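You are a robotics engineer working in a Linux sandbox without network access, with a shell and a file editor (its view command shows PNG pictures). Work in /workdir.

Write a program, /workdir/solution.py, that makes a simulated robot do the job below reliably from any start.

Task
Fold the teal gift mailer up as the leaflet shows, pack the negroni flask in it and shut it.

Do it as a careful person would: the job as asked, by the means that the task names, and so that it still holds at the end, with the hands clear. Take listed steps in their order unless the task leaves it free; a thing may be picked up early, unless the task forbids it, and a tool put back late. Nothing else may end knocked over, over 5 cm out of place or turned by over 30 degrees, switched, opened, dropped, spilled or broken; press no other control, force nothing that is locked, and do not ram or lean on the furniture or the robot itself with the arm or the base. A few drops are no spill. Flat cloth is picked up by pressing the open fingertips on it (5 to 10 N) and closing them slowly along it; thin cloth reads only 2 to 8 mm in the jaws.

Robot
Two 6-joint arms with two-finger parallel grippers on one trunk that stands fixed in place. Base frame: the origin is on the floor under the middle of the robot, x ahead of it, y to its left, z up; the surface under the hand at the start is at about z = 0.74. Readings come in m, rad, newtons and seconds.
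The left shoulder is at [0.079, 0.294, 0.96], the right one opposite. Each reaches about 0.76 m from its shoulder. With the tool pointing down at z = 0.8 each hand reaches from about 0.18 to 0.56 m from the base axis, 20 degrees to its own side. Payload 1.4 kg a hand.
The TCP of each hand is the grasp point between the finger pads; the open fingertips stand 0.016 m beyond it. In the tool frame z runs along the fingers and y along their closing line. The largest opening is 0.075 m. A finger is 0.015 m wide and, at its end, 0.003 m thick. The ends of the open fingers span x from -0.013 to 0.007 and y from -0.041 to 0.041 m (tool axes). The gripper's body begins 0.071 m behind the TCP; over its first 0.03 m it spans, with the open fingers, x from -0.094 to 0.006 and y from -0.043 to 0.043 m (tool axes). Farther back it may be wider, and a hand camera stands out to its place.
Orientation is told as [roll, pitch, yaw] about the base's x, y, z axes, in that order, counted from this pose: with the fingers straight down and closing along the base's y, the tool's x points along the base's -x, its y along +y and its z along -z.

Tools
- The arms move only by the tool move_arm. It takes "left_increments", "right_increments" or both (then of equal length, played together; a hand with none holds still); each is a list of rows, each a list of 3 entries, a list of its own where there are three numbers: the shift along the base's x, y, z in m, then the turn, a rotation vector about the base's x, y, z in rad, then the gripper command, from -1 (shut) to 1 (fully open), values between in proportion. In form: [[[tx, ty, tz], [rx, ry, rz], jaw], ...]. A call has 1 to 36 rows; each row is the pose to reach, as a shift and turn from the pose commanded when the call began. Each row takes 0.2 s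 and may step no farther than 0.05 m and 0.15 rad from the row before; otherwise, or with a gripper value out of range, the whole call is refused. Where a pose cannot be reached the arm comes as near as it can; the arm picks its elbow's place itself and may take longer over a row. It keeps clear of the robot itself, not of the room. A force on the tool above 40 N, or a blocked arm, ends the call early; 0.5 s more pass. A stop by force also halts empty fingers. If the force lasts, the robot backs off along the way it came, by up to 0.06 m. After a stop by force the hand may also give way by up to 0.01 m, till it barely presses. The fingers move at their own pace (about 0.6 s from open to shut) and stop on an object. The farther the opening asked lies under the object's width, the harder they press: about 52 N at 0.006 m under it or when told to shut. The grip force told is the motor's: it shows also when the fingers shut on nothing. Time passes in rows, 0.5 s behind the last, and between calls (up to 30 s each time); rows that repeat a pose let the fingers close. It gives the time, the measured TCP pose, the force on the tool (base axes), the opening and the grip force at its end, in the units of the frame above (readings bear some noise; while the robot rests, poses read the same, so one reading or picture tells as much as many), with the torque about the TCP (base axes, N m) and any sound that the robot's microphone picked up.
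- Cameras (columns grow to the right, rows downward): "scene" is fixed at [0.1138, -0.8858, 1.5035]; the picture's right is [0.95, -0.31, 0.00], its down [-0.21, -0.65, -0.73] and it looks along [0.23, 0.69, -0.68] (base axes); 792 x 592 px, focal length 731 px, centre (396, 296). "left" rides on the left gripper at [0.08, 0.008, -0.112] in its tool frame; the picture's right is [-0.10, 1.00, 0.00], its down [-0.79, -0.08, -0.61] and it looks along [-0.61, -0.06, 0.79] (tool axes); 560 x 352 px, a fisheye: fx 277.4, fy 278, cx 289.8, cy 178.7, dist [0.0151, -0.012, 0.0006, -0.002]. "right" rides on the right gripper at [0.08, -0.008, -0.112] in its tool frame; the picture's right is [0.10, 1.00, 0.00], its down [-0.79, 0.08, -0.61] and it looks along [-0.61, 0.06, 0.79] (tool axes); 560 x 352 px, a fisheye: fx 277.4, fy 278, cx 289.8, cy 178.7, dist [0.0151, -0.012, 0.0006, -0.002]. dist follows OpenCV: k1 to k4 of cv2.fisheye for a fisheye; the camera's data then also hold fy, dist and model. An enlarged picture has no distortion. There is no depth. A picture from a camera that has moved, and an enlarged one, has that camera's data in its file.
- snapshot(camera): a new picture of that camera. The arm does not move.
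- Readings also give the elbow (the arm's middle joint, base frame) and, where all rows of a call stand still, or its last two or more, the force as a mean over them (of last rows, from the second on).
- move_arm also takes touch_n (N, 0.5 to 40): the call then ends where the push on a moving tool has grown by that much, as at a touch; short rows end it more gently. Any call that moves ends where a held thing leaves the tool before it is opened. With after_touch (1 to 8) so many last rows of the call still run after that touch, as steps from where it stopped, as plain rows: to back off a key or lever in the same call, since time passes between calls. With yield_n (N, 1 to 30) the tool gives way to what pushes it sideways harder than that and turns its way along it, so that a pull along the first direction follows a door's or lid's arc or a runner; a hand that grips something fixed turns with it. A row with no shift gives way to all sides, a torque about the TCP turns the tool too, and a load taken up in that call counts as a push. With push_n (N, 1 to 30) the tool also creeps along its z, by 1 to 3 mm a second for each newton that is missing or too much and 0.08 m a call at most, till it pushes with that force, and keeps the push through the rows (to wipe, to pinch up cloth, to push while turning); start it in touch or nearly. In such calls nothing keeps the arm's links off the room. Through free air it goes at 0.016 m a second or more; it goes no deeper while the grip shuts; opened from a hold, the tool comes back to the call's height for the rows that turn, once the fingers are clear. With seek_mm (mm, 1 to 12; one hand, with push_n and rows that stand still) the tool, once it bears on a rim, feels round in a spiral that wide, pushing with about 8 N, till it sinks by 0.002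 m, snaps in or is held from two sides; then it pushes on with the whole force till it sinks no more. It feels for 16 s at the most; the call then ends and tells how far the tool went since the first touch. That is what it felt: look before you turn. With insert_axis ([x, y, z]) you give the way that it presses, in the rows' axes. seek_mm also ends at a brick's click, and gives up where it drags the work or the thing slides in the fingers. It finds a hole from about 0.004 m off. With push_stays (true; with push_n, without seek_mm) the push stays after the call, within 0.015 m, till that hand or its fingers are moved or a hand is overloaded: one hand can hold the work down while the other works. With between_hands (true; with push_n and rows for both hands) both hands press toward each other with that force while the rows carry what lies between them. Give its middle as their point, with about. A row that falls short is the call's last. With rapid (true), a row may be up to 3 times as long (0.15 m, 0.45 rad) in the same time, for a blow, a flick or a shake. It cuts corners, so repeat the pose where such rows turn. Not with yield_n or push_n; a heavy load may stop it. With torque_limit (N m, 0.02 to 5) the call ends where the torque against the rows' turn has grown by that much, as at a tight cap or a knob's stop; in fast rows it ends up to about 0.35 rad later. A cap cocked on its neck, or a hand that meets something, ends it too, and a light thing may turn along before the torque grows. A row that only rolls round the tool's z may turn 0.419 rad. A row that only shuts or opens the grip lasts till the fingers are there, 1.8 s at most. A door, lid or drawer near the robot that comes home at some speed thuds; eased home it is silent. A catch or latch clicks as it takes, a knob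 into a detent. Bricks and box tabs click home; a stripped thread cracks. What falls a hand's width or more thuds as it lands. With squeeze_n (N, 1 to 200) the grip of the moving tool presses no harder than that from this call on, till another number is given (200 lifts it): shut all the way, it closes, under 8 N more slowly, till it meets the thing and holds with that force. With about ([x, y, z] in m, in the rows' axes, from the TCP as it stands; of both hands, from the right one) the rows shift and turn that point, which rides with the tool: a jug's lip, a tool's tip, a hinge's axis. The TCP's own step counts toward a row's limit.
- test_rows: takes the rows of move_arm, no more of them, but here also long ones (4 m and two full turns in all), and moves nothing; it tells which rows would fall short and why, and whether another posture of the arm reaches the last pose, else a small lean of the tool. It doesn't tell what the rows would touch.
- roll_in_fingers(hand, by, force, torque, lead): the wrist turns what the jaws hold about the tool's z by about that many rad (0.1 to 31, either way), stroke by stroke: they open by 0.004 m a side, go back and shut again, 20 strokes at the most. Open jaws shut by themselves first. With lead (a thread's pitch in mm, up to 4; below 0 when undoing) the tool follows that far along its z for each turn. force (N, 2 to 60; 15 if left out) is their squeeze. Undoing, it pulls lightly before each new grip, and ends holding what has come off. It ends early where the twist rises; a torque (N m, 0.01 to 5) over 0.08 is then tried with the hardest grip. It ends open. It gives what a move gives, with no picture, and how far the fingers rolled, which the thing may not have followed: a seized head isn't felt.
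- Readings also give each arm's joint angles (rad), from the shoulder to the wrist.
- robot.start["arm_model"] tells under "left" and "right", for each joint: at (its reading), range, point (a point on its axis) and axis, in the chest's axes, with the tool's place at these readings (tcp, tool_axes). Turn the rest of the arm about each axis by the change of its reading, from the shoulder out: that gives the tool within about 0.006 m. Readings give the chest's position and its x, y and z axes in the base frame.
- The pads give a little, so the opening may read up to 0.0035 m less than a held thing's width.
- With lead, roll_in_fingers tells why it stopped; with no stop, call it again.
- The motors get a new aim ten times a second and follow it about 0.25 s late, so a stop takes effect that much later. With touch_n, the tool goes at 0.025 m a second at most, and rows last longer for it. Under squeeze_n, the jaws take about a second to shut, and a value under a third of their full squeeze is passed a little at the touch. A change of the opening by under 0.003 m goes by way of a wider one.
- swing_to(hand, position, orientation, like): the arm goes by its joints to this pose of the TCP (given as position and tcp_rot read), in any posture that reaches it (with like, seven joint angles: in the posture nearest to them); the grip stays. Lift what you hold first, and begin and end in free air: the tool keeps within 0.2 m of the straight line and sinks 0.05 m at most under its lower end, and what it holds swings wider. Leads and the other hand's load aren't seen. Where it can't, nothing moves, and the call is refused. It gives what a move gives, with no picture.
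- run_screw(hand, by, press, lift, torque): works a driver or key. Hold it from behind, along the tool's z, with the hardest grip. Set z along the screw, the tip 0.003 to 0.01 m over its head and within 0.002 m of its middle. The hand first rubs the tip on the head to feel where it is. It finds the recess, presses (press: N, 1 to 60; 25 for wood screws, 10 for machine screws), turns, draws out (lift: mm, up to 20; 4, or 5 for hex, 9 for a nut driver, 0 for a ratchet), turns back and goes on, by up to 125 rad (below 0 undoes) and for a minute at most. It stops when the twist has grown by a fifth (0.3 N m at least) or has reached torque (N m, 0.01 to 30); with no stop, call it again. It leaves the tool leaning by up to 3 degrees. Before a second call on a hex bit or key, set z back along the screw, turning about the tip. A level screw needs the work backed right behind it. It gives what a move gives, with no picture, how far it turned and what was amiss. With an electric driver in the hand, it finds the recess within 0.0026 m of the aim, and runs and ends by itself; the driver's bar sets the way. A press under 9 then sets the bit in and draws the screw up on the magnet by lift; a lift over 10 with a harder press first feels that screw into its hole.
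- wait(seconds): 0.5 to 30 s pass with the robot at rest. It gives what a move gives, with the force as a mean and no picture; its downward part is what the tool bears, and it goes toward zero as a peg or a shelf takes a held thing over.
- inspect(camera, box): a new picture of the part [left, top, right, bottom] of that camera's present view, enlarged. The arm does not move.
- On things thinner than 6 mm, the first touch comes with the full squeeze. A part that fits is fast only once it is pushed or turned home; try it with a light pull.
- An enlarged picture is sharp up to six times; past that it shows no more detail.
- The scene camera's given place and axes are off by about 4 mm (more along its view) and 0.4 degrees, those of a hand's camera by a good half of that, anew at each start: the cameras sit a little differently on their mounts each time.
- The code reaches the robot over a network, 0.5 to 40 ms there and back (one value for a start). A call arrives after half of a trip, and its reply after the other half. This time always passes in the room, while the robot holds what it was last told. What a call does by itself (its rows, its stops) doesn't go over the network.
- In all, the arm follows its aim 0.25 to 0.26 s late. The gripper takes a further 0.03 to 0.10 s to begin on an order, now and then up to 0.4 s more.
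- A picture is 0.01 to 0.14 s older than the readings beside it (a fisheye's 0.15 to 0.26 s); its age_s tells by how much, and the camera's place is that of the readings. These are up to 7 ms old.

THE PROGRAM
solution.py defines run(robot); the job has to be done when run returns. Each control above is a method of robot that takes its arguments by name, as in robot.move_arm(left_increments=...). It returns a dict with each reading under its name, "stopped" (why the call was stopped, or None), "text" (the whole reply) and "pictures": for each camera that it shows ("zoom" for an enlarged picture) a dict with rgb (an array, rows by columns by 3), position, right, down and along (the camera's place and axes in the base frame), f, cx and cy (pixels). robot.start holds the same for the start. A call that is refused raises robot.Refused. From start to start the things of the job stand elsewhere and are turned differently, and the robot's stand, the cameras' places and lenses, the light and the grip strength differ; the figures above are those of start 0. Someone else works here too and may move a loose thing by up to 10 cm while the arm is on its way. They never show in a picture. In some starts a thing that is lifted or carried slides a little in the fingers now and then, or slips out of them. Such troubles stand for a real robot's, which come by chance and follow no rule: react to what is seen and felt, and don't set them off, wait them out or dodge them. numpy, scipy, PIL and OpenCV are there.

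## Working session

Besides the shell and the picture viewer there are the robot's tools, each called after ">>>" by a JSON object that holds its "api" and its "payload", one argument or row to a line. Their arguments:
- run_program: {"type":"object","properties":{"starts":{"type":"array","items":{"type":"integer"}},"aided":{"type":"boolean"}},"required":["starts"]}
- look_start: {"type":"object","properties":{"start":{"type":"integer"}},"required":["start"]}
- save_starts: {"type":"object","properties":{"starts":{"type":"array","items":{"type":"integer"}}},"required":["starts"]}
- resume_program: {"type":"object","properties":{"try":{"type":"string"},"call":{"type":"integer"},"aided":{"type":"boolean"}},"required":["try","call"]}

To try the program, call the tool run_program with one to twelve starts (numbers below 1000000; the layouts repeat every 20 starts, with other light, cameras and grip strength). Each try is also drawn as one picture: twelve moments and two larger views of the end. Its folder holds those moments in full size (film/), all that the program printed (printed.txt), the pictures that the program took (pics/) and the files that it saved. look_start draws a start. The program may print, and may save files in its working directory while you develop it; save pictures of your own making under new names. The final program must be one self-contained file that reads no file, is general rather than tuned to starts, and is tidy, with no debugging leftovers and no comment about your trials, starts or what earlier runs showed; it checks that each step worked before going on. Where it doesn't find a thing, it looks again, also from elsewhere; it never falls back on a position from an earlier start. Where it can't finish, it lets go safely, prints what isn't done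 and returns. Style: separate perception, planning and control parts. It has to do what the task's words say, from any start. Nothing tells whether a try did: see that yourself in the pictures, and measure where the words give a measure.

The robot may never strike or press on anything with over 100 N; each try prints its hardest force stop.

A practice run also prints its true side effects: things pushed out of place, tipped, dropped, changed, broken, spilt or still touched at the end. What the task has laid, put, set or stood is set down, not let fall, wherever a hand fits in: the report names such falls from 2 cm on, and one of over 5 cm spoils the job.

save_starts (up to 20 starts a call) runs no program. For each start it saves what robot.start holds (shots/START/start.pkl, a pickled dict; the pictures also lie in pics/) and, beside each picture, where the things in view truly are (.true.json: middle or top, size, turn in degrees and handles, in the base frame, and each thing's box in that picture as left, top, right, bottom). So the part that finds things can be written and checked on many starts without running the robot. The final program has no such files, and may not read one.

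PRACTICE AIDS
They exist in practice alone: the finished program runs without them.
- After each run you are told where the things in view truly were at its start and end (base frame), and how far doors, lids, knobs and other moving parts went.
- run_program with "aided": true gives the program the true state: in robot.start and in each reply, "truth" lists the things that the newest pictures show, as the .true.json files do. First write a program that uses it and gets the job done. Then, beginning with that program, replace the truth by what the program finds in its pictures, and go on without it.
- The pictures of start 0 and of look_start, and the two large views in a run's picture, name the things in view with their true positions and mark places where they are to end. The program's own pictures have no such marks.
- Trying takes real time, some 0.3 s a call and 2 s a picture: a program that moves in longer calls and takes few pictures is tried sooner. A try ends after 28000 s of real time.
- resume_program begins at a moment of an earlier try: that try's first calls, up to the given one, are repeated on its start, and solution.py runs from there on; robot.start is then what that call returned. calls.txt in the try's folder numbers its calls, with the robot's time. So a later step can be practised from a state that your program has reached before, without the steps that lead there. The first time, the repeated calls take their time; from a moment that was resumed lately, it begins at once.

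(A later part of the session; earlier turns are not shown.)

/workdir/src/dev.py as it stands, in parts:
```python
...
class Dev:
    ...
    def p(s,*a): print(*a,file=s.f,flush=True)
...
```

View /workdir/start0/pics/000_scene.png

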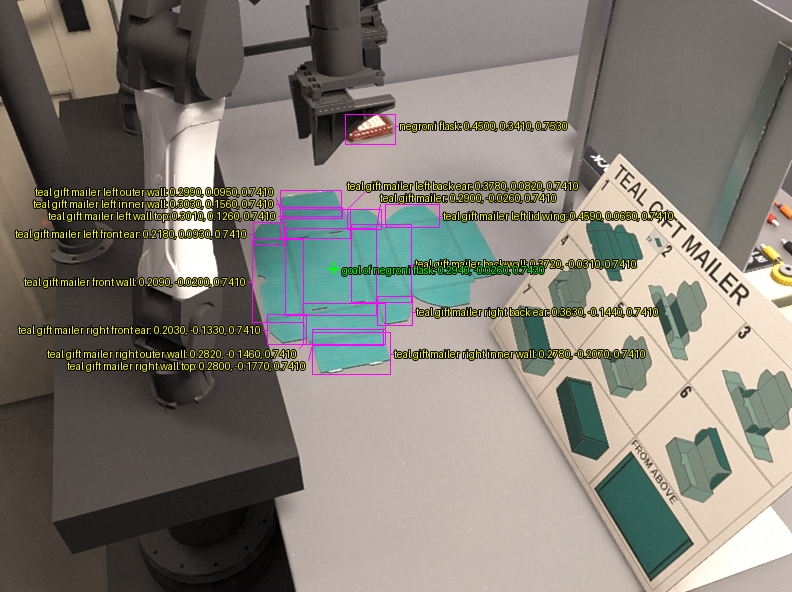

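```bash
cd /workdir; ls pics; ls runs; cat shots/0/pics/*scene.true.json | python3 -c "
import json,sys
d=json.load(sys.stdin)
for t in (d if isinstance(d,list) else d.get('things',d)): print(t)
" | cut -c1-420
```

```text
all0.png
all1.png
m.png
m2.png
rect.png
rect_raw.png
002_start0
003_start0
004_start0
004_start11
005_start0
005_start11
006_start0
007_start0
008_start0
009_start0
010_start0
011_start0
012_start0
013_start0
014_start0
015_start0
016_start0
017_start0
018_start0
019_start0
020_start0
021_start0
022_start0
023_start0
024_start0
025_start0
{'name': 'teal gift mailer', 'centre': [0.29, -0.026, 0.741], 'size': [0.186, 0.108, 0.003], 'yaw': -94.0, 'tilt': 0, 'foot_top_z': [0.74, 0.743], 'box': [285, 228, 376, 315]}
{'name': 'negroni flask', 'centre': [0.45, 0.341, 0.753], 'size': [0.057, 0.125, 0.027], 'yaw': 97.0, 'tilt': 0, 'foot_top_z': [0.74, 0.767], 'box': [345, 114, 395, 144]}
{'name': 'teal gift mailer inside', 'top': [0.294, -0.026, 0.743], 'size': [0.142, 0.081], 'yaw': -94.0}
{'name': 'teal gift mailer left inner wall', 'centre': [0.303, 0.156, 0.741], 'handles': [[0.304, 0.175, 0.741]], 'moves': 'turns', 'axis': [1.0, -0.07, 0.0], 'pivot': [0.301, 0.129, 0.741], 'now': 0.0, 'shut_open': [90.0, 0.0], 'box': [280, 190, 341, 216]}
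{'name': 'teal gift mailer left wall top', 'centre': [0.301, 0.126, 0.741], 'moves': 'turns', 'axis': [1.0, -0.07, 0.0], 'pivot': [0.301, 0.122, 0.741], 'now': 0.0, 'shut_open': [90.0, 0.0], 'box': [282, 207, 342, 218]}
{'name': 'teal gift mailer left outer wall', 'centre': [0.299, 0.095, 0.741], 'moves': 'turns', 'axis': [1.0, -0.07, 0.0], 'pivot': [0.297, 0.067, 0.741], 'now': -0.0, 'shut_open': [90.0, 0.0], 'box': [280, 209, 350, 238]}
{'name': 'teal gift mailer left back ear', 'centre': [0.378, 0.082, 0.741], 'handles': [[0.376, 0.101, 0.741]], 'moves': 'turns', 'axis': [1.0, -0.07, 0.0], 'pivot': [0.379, 0.058, 0.741], 'now': 0.0, 'shut_open': [90.0, 0.0], 'box': [347, 209, 381, 229]}
{'name': 'teal gift mailer right outer wall', 'centre': [0.282, -0.146, 0.741], 'moves': 'turns', 'axis': [-1.0, 0.07, 0.0], 'pivot': [0.284, -0.119, 0.741], 'now': -0.0, 'shut_open': [90.0, 0.0], 'box': [303, 303, 385, 344]}
{'name': 'teal gift mailer right front ear', 'centre': [0.203, -0.133, 0.741], 'handles': [[0.205, -0.152, 0.741]], 'moves': 'turns', 'axis': [-1.0, 0.07, 0.0], 'pivot': [0.202, -0.11, 0.741], 'now': -0.0, 'shut_open': [90.0, 0.0], 'box': [267, 314, 306, 344]}
{'name': 'teal gift mailer front wall', 'centre': [0.209, -0.02, 0.741], 'moves': 'turns', 'axis': [0.07, 1.0, 0.0], 'pivot': [0.237, -0.022, 0.741], 'now': 0.0, 'shut_open': [90.0, 0.0], 'box': [252, 239, 303, 322]}
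{'name': 'teal gift mailer left front ear', 'centre': [0.218, 0.093, 0.741], 'handles': [[0.223, 0.111, 0.741]], 'moves': 'turns', 'axis': [1.0, -0.07, 0.0], 'pivot': [0.215, 0.07, 0.741], 'now': -0.0, 'shut_open': [90.0, 0.0], 'box': [253, 222, 284, 244]}
{'name': 'teal gift mailer right wall top', 'centre': [0.28, -0.177, 0.741], 'moves': 'turns', 'axis': [-1.0, 0.07, 0.0], 'pivot': [0.28, -0.174, 0.741], 'now': 0.0, 'shut_open': [90.0, 0.0], 'box': [312, 329, 383, 345]}
{'name': 'teal gift mailer left lid wing', 'centre': [0.459, 0.065, 0.741], 'handles': [[0.472, 0.082, 0.741]], 'moves': 'turns', 'axis': [1.0, -0.07, 0.0], 'pivot': [0.455, 0.045, 0.741], 'now': 0.0, 'shut_open': [90.0, 0.0], 'box': [385, 204, 439, 227]}
{'name': 'teal gift mailer right back ear', 'centre': [0.363, -0.144, 0.741], 'handles': [[0.357, -0.162, 0.741]], 'moves': 'turns', 'axis': [-1.0, 0.07, 0.0], 'pivot': [0.366, -0.121, 0.741], 'now': 0.0, 'shut_open': [90.0, 0.0], 'box': [377, 296, 412, 325]}
{'name': 'teal gift mailer back wall', 'centre': [0.372, -0.031, 0.741], 'moves': 'turns', 'axis': [-0.07, -1.0, 0.0], 'pivot': [0.344, -0.029, 0.741], 'now': -0.0, 'shut_open': [90.0, 0.0], 'box': [351, 224, 411, 302]}
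{'name': 'teal gift mailer right inner wall', 'centre': [0.278, -0.207, 0.741], 'handles': [[0.277, -0.227, 0.741]], 'moves': 'turns', 'axis': [-1.0, 0.07, 0.0], 'pivot': [0.28, -0.18, 0.741], 'now': 0.0, 'shut_open': [90.0, 0.0], 'box': [312, 332, 390, 374]}
```

View /workdir/pics/rect.png

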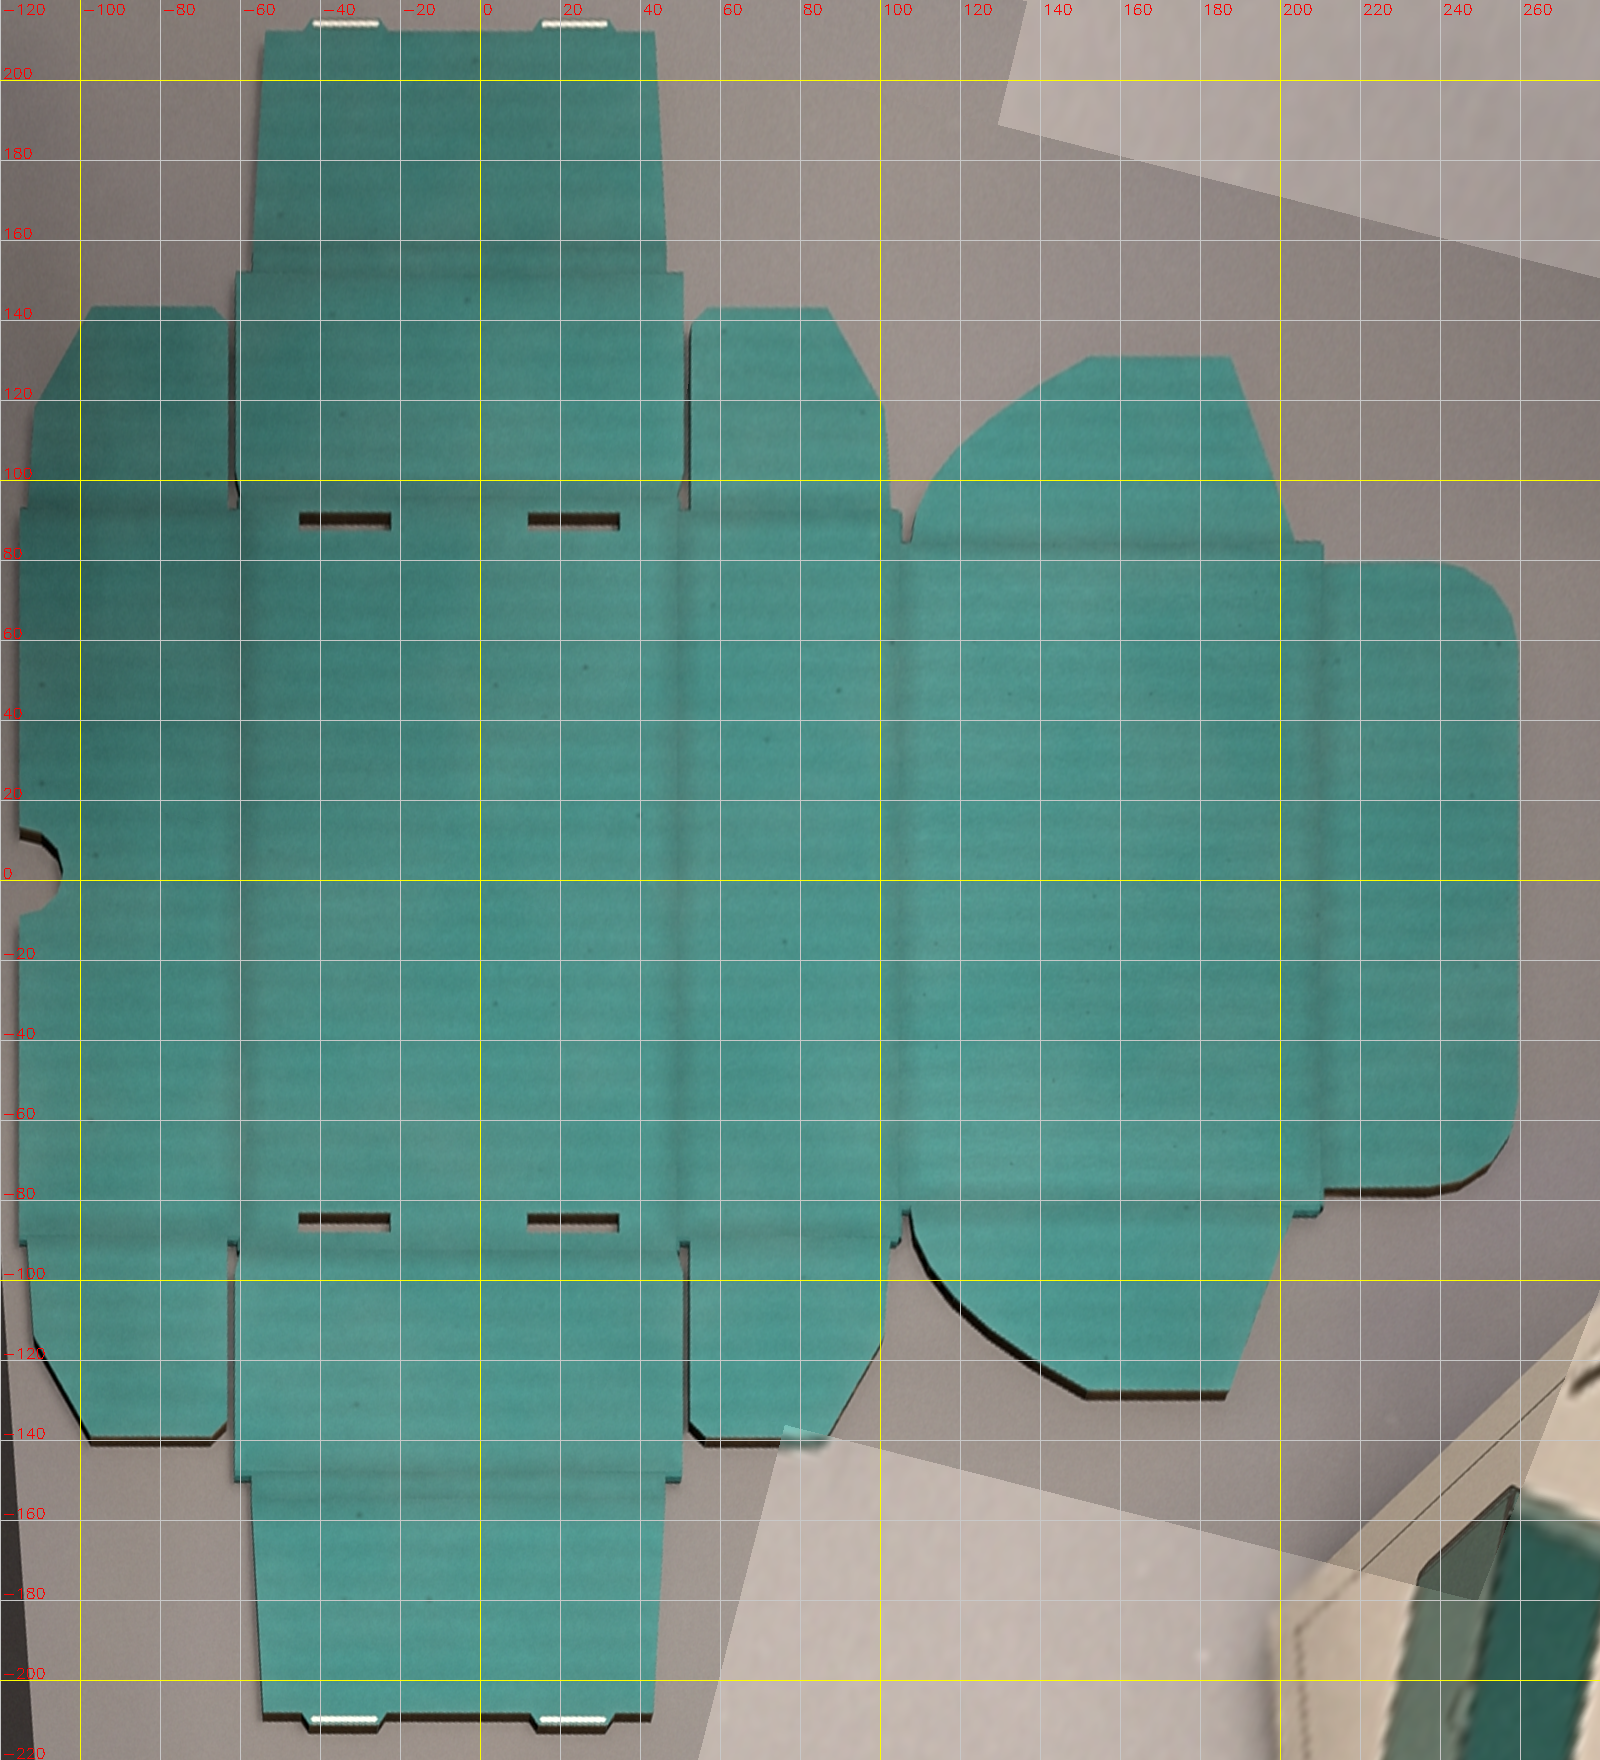

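View /workdir/pics/all0.png

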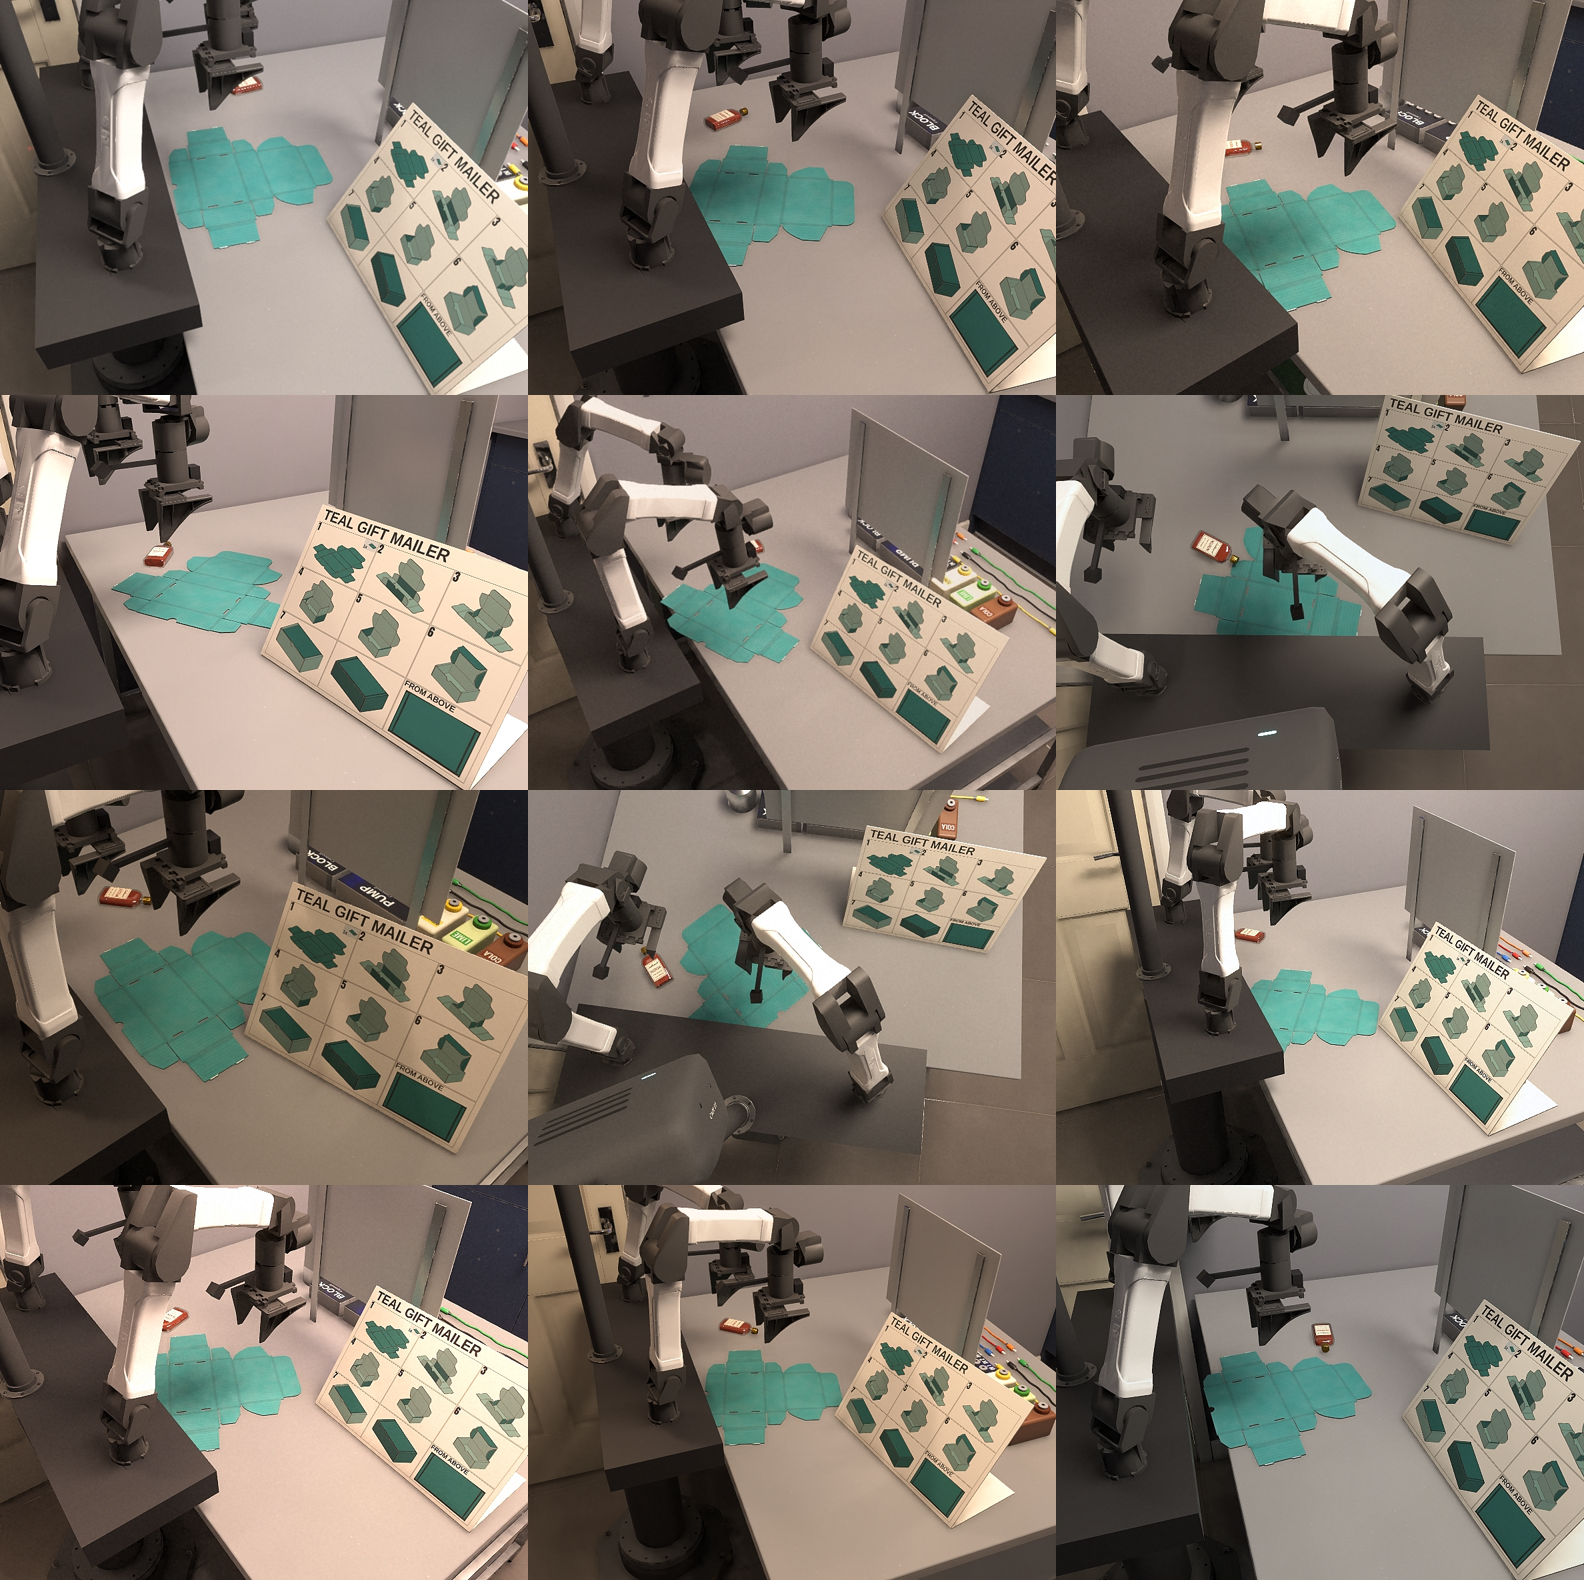

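View /workdir/pics/all1.png

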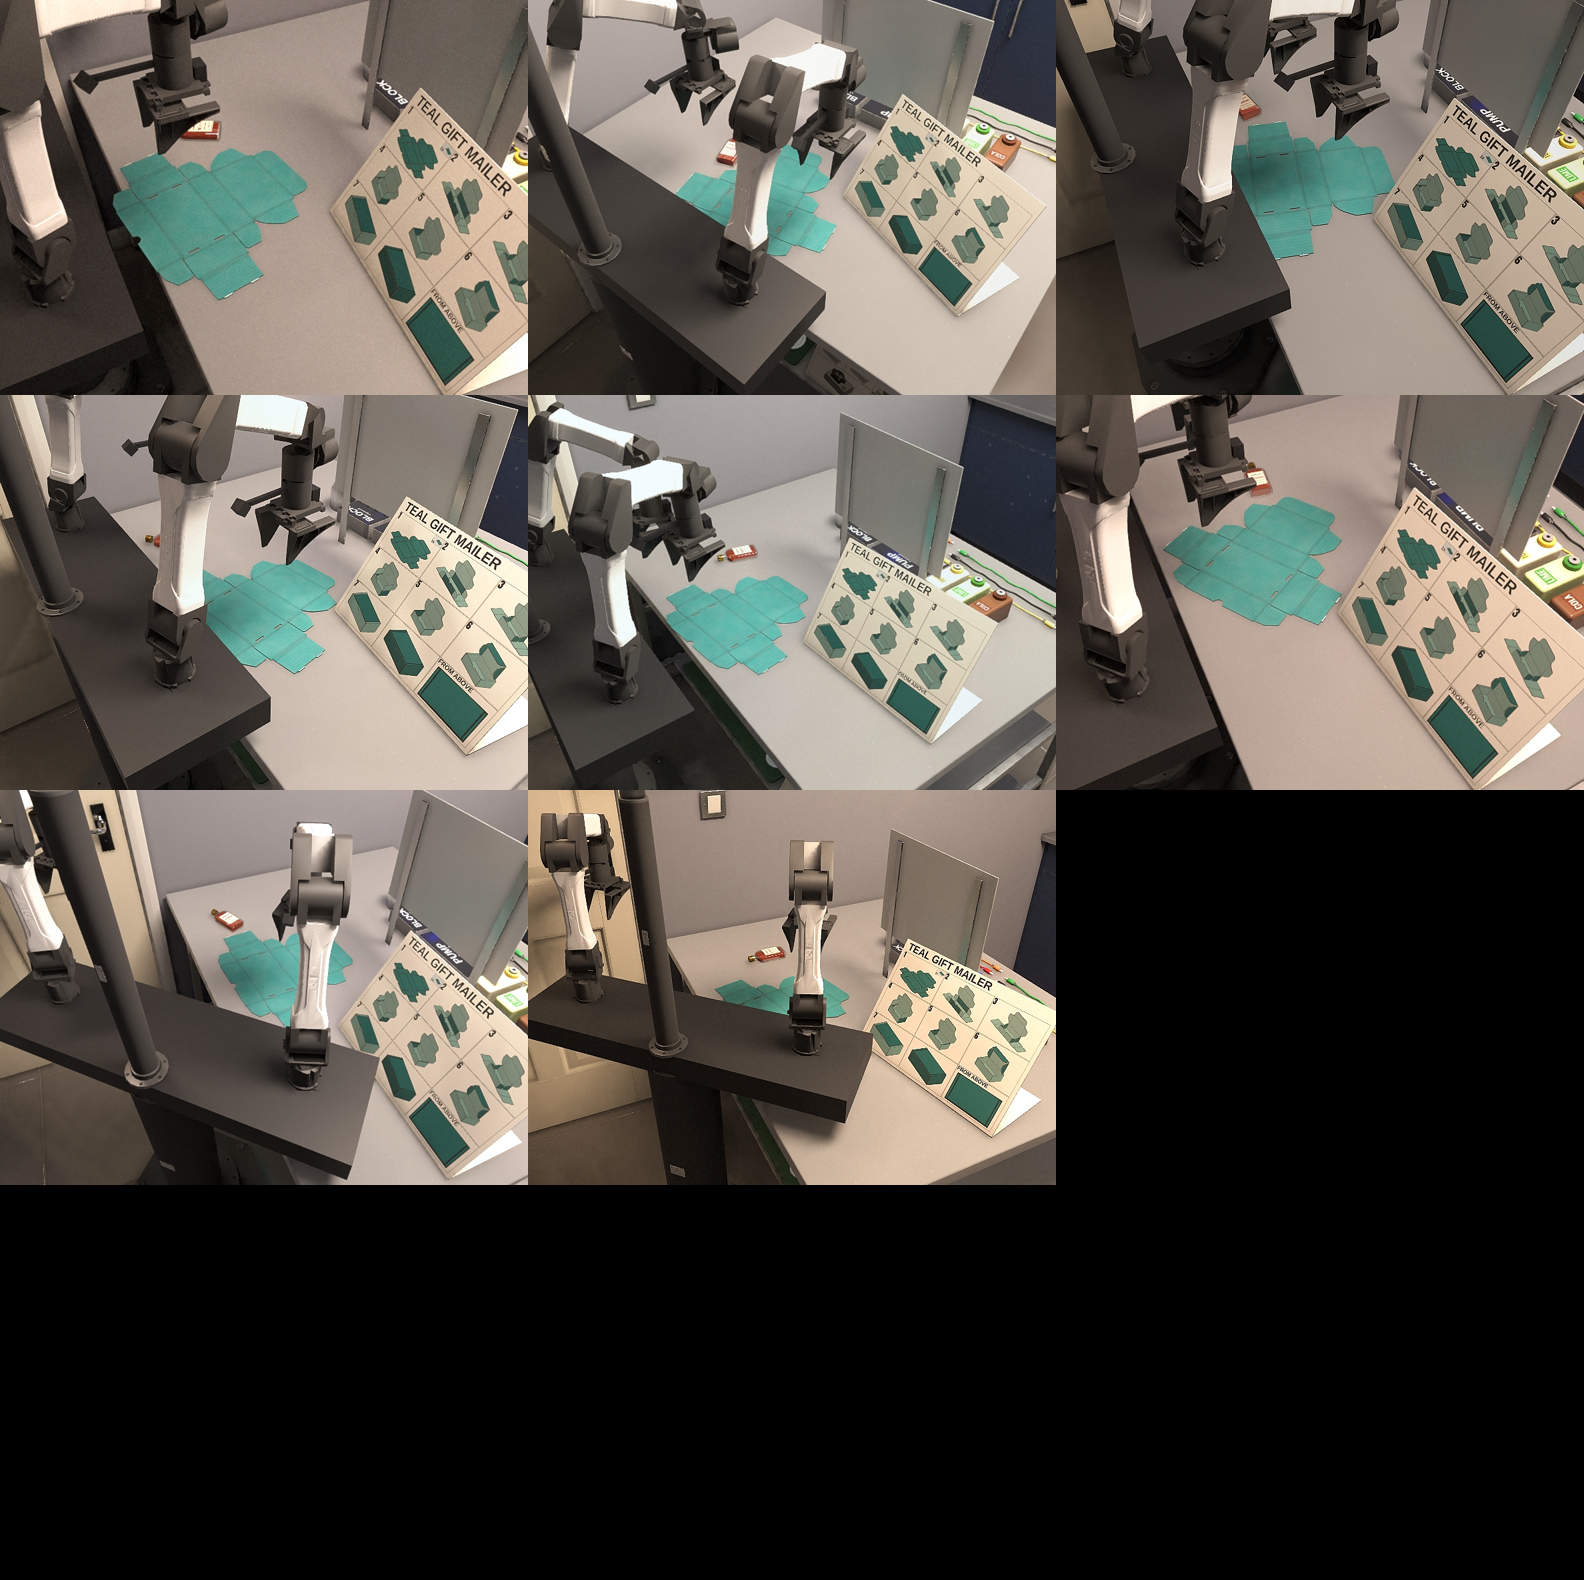

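```bash
cd /workdir; cut -c1-150 runs/025_start0/dev.txt; python3 -c "
import pickle,numpy as np
s=pickle.load(open('shots/0/start.pkl','rb'))
m=s['arm_model']['left']
print(np.array(m['range']).round(2).tolist()); print(np.array(m['point']).round(3).tolist()); print(m['tcp'])
"
```

```text
--- (0, 0, 3) 0 12 0.04
62 touch (-4.8,-2.1) (-2.1,-0.9)  [0.372, -0.002, 0.742] -90.0
63 seat (7.3,1.0) (2.5,0.8)  [0.374, -0.004, 0.741] -90.0
64 up (12.6,27.7) (11.6,26.7) Rfear=30 Lfear=32 [0.376, -0.002, 0.741] -90.0
65 off (-0.2,32.4) (2.0,33.3) Lfear=10 Rfear=9.2 [0.376, -0.001, 0.742] -91.0
68 flat (10.6,25.3) (10.6,25.0) Lfear=6.6 Rfear=6.6 [0.377, -0.001, 0.742] -91.0
--- (0, 0, 7) 60 12 0.04
69 touch (-4.6,-1.6) (-4.0,-0.5) Rfear=6.6 Lfear=6.6 [0.377, -0.001, 0.742] -91.0
70 seat (7.9,1.7) (3.7,0.7) Rfear=6.7 Lfear=6.9 [0.378, -0.002, 0.742] -91.0
71 up (15.2,26.7) (14.2,27.1) Rfear=38 Lfear=38 [0.379, 0.0, 0.742] -90.0
72 off (-2.5,33.9) (-0.2,32.5) Rfear=16 Lfear=16 [0.378, 0.001, 0.742] -90.0
75 flat (11.4,26.8) (11.8,23.7) Rfear=8.0 Lfear=8.1 [0.378, 0.001, 0.742] -90.0
--- (0, 0, 3) 0 17 0.04
76 touch (-4.9,-2.1) (-4.5,-1.0) Rfear=8.0 Lfear=8.1 [0.378, 0.001, 0.742] -90.0
77 seat (7.0,1.2) (4.2,1.2) Rfear=7.8 Lfear=8.1 [0.379, 0.0, 0.742] -90.0
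78 up (16.5,27.5) (15.1,27.7) Lfear=42 Rfear=41 [0.38, 0.001, 0.742] -90.0
79 off (-1.4,32.4) (-1.9,32.8) Lfear=18 Rfear=18 Lbear=0.4 [0.381, 0.001, 0.742] -90.0
82 flat (10.3,26.4) (10.0,24.7) Rfear=8.2 Lfear=8.4 Lbear=0.4 [0.381, 0.001, 0.742] -90.0
--- (0, 0, 3) 0 8 0.1
83 touch (-6.0,-2.0) (-2.9,-1.2) Rfear=8.2 Lfear=8.4 Lbear=0.4 [0.381, 0.001, 0.742] -90.0
84 seat (4.9,0.6) (3.5,1.2) Rfear=8.3 Lfear=8.3 Lbear=0.4 [0.382, 0.0, 0.742] -90.0
85 up (14.5,27.0) (14.6,27.6) Rfear=40 Lfear=41 Lbear=0.4 [0.387, 0.001, 0.742] -91.0
86 off (-2.0,32.5) (-0.6,33.4) Lfear=16 Rfear=16 Lbear=0.4 [0.385, 0.003, 0.742] -90.0
89 flat (11.3,26.0) (11.3,24.6) Rfear=8.2 Lfear=8.3 Lbear=0.4 [0.385, 0.002, 0.742] -90.0
--- (0, 0, 3) 0 12 0.1
90 touch (-4.6,-2.1) (-4.2,-1.0) Rfear=8.2 Lfear=8.3 Lbear=0.4 [0.385, 0.002, 0.742] -90.0
91 seat (9.3,1.1) (0.5,1.0) Rfear=8.3 Lfear=8.3 Lbear=0.4 [0.388, -0.002, 0.742] -90.0
92 up (17.5,28.6) (14.6,28.0) Rfear=42 Lfear=43 Lbear=0.4 [0.393, 0.001, 0.741] -90.0
93 off (-2.4,33.0) (1.1,34.1) Lfear=18 Rfear=18 Lbear=0.4 [0.389, 0.004, 0.742] -90.0
96 flat (11.7,25.3) (9.5,24.9) Lfear=8.6 Rfear=8.4 Lbear=0.4 [0.389, 0.004, 0.742] -90.0
--- (0, 0, -5) 0 12 0.04
97 touch (-4.3,-1.7) (-3.5,-0.9) Rfear=8.4 Lfear=8.6 Lbear=0.4 [0.389, 0.004, 0.742] -90.0
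98 seat (5.0,0.4) (3.3,1.4) Rfear=8.4 Lfear=8.2 Lbear=0.4 [0.388, 0.004, 0.742] -90.0
99 up (14.7,26.9) (15.4,27.8) Rfear=42 Lfear=41 Lbear=0.4 [0.39, 0.004, 0.742] -90.0
100 off (-2.7,33.8) (-1.8,33.1) Rfear=16 Lfear=15 Lbear=0.4 [0.39, 0.004, 0.742] -90.0
103 flat (9.2,25.6) (9.5,24.5) Rfear=8.4 Lfear=8.4 Lbear=0.4 [0.391, 0.004, 0.742] -90.0
[[-2.58, 3.02], [-1.54, 2.06], [0.0, 0.0], [0.03, 3.05], [-1.54, 1.54], [0.03, 3.11], [-2.06, 2.06]]
[[0.06, 0.3, -0.041], [0.079, 0.294, 0.0], [0.079, 0.294, 0.0], [0.15, 0.27, 0.253], [0.39, 0.19, 0.254], [0.428, 0.178, 0.18], [0.391, 0.19, 0.145]]
[0.3479, 0.1909, 0.0134]
```

```bash
cd /workdir; cat > lay.py <<'E'
import pickle,json,glob,numpy as np,cv2
np.set_printoptions(precision=3,suppress=True,linewidth=200)
L={0:(327,237,432,394),1:(352,231,462,391),2:(341,215,468,373),3:(261,260,476,390),4:(283,270,413,356),5:(303,111,485,150),6:(245,243,461,364),7:(315,134,485,163),8:(322,242,434,345),9:(327,231,471,347),10:(310,238,423,342),11:(345,244,464,395),12:(329,211,447,392),13:(315,206,431,316),14:(317,217,431,376),15:(336,223,466,360),16:(276,247,405,348),17:(281,211,420,393),18:(337,251,462,394),19:(335,249,461,346)}
def ray(p,x,y): return np.array(p['position']),np.array(p['along'])+np.array(p['right'])*(x-p['cx'])/p['f']+np.array(p['down'])*(y-p['cy'])/p['f']
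def bp(p,x,y,z=.74):
    o,d=ray(p,x,y);return o+d*(z-o[2])/d[2]
out={};tiles=[]
for k in range(20):
    s=pickle.load(open(f'shots/{k}/start.pkl','rb'));p=s['pictures']['scene']
    a=bp(p,L[k][0]*1.5,L[k][1]*1.5);b=bp(p,L[k][2]*1.5,L[k][3]*1.5)
    T={}
    for f in glob.glob(f'shots/{k}/pics/*.true.json'):
        d=json.load(open(f))
        for t in (d if isinstance(d,list) else d['things']): T[t['name']]=t
    m=T['teal gift mailer'];f=T.get('negroni flask')
    print(k,a[:2],b[:2],'%.3f %.0f'%(np.linalg.norm(b-a),np.degrees(np.arctan2(*(b-a)[1::-1]))),'mailer',m['centre'][:2],m['yaw']+90,m['size'][:2],'flask',f and (f['centre'][:2],f['yaw']))
    out[k]=(a,b,m,f)
    X,Y=np.meshgrid(np.linspace(.95,.05,300),np.linspace(.55,-.55,366),indexing='ij')
    P=np.stack([X,Y,X*0+.74],-1)-p['position'];w=P@p['along']
    im=cv2.remap(np.uint8(p['rgb']),np.float32(P@p['right']/w*p['f']+p['cx']),np.float32(P@p['down']/w*p['f']+p['cy']),1).copy()
    px=lambda x,y:(int((.55-y)/.003),int((.95-x)/.003))
    cv2.line(im,px(*a[:2]),px(*b[:2]),(255,0,0),2)
    cv2.polylines(im,[np.array([px(.36+u,.04+v) for u,v in[(-.11,.14),(-.055,.21),(.055,.21),(.19,.13),(.265,.07),(.265,-.07),(.19,-.13),(.055,-.21),(-.055,-.21),(-.11,-.14)]])],1,(255,255,0),1)
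    cv2.putText(im,str(k),(5,20),0,.7,(255,255,0),2);tiles.append(im)
pickle.dump(out,open('lay.pkl','wb'))
cv2.imwrite('pics/lay.png',np.vstack([np.hstack(tiles[i:i+5]) for i in range(0,20,5)])[...,::-1])
E
python3 lay.py
```

```text
0 [ 0.456 -0.271] [ 0.48  -0.635] 0.364 -86 mailer [0.29, -0.026] -4.0 [0.186, 0.108] flask ([0.45, 0.341], 97.0)
1 [ 0.513 -0.29 ] [ 0.462 -0.664] 0.377 -98 mailer [0.278, -0.068] -30.0 [0.186, 0.108] flask ([0.375, 0.255], -74.0)
2 [ 0.567 -0.231] [ 0.44  -0.637] 0.425 -107 mailer [0.309, -0.126] -16.0 [0.186, 0.108] flask ([0.425, 0.216], -114.0)
3 [ 0.452 -0.267] [ 0.565 -0.673] 0.422 -75 mailer [0.431, -0.011] 37.0 [0.186, 0.108] flask ([0.429, 0.241], -36.0)
4 [ 0.458 -0.443] [ 0.568 -0.799] 0.373 -73 mailer [0.343, -0.178] 25.0 [0.186, 0.108] flask ([0.522, 0.067], 84.0)
5 [ 0.513 -0.163] [ 0.409 -0.64 ] 0.488 -102 mailer [0.244, 0.042] -11.0 [0.186, 0.108] flask ([0.391, 0.204], 153.0)
6 [ 0.394 -0.313] [ 0.508 -0.726] 0.429 -75 mailer [0.323, -0.154] -2.0 [0.186, 0.108] flask ([0.421, 0.186], -140.0)
7 [ 0.513 -0.208] [ 0.491 -0.7  ] 0.493 -93 mailer [0.293, 0.015] 47.0 [0.186, 0.108] flask ([0.306, 0.305], -49.0)
8 [ 0.456 -0.317] [ 0.509 -0.708] 0.394 -82 mailer [0.255, -0.125] -32.0 [0.186, 0.108] flask ([0.279, 0.32], 46.0)
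9 [ 0.493 -0.37 ] [ 0.509 -0.746] 0.376 -87 mailer [0.291, -0.1] -27.0 [0.186, 0.108] flask ([0.364, 0.161], 110.0)
10 [ 0.475 -0.339] [ 0.561 -0.716] 0.387 -77 mailer [0.29, -0.128] -16.0 [0.186, 0.108] flask ([0.362, 0.191], -131.0)
11 [ 0.594 -0.221] [ 0.619 -0.604] 0.383 -86 mailer [0.318, -0.037] 3.0 [0.186, 0.108] flask ([0.543, 0.172], 168.0)
12 [ 0.578 -0.269] [ 0.545 -0.676] 0.408 -95 mailer [0.323, -0.146] 8.0 [0.186, 0.108] flask ([0.437, 0.091], 61.0)
13 [ 0.474 -0.267] [ 0.363 -0.648] 0.397 -106 mailer [0.315, -0.103] 11.0 [0.186, 0.108] flask ([0.448, 0.085], -72.0)
14 [ 0.415 -0.276] [ 0.42 -0.66] 0.384 -89 mailer [0.266, -0.096] -14.0 [0.186, 0.108] flask ([0.283, 0.202], 9.0)
15 [ 0.475 -0.255] [ 0.419 -0.648] 0.397 -98 mailer [0.304, -0.124] 10.0 [0.186, 0.108] flask ([0.29, 0.257], 41.0)
16 [ 0.543 -0.292] [ 0.582 -0.715] 0.426 -85 mailer [0.397, -0.118] 8.0 [0.186, 0.108] flask ([0.596, 0.141], 75.0)
17 [ 0.477 -0.225] [ 0.501 -0.661] 0.436 -87 mailer [0.351, -0.052] 32.0 [0.186, 0.108] flask ([0.486, 0.235], -9.0)
18 [ 0.263 -0.32 ] [ 0.019 -0.636] 0.399 -128 mailer [0.426, -0.072] -41.0 [0.186, 0.108] flask ([0.61, 0.149], -22.0)
19 [ 0.284 -0.384] [ 0.041 -0.722] 0.416 -126 mailer [0.297, -0.099] -33.0 [0.186, 0.108] flask ([0.605, 0.027], 45.0)
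```

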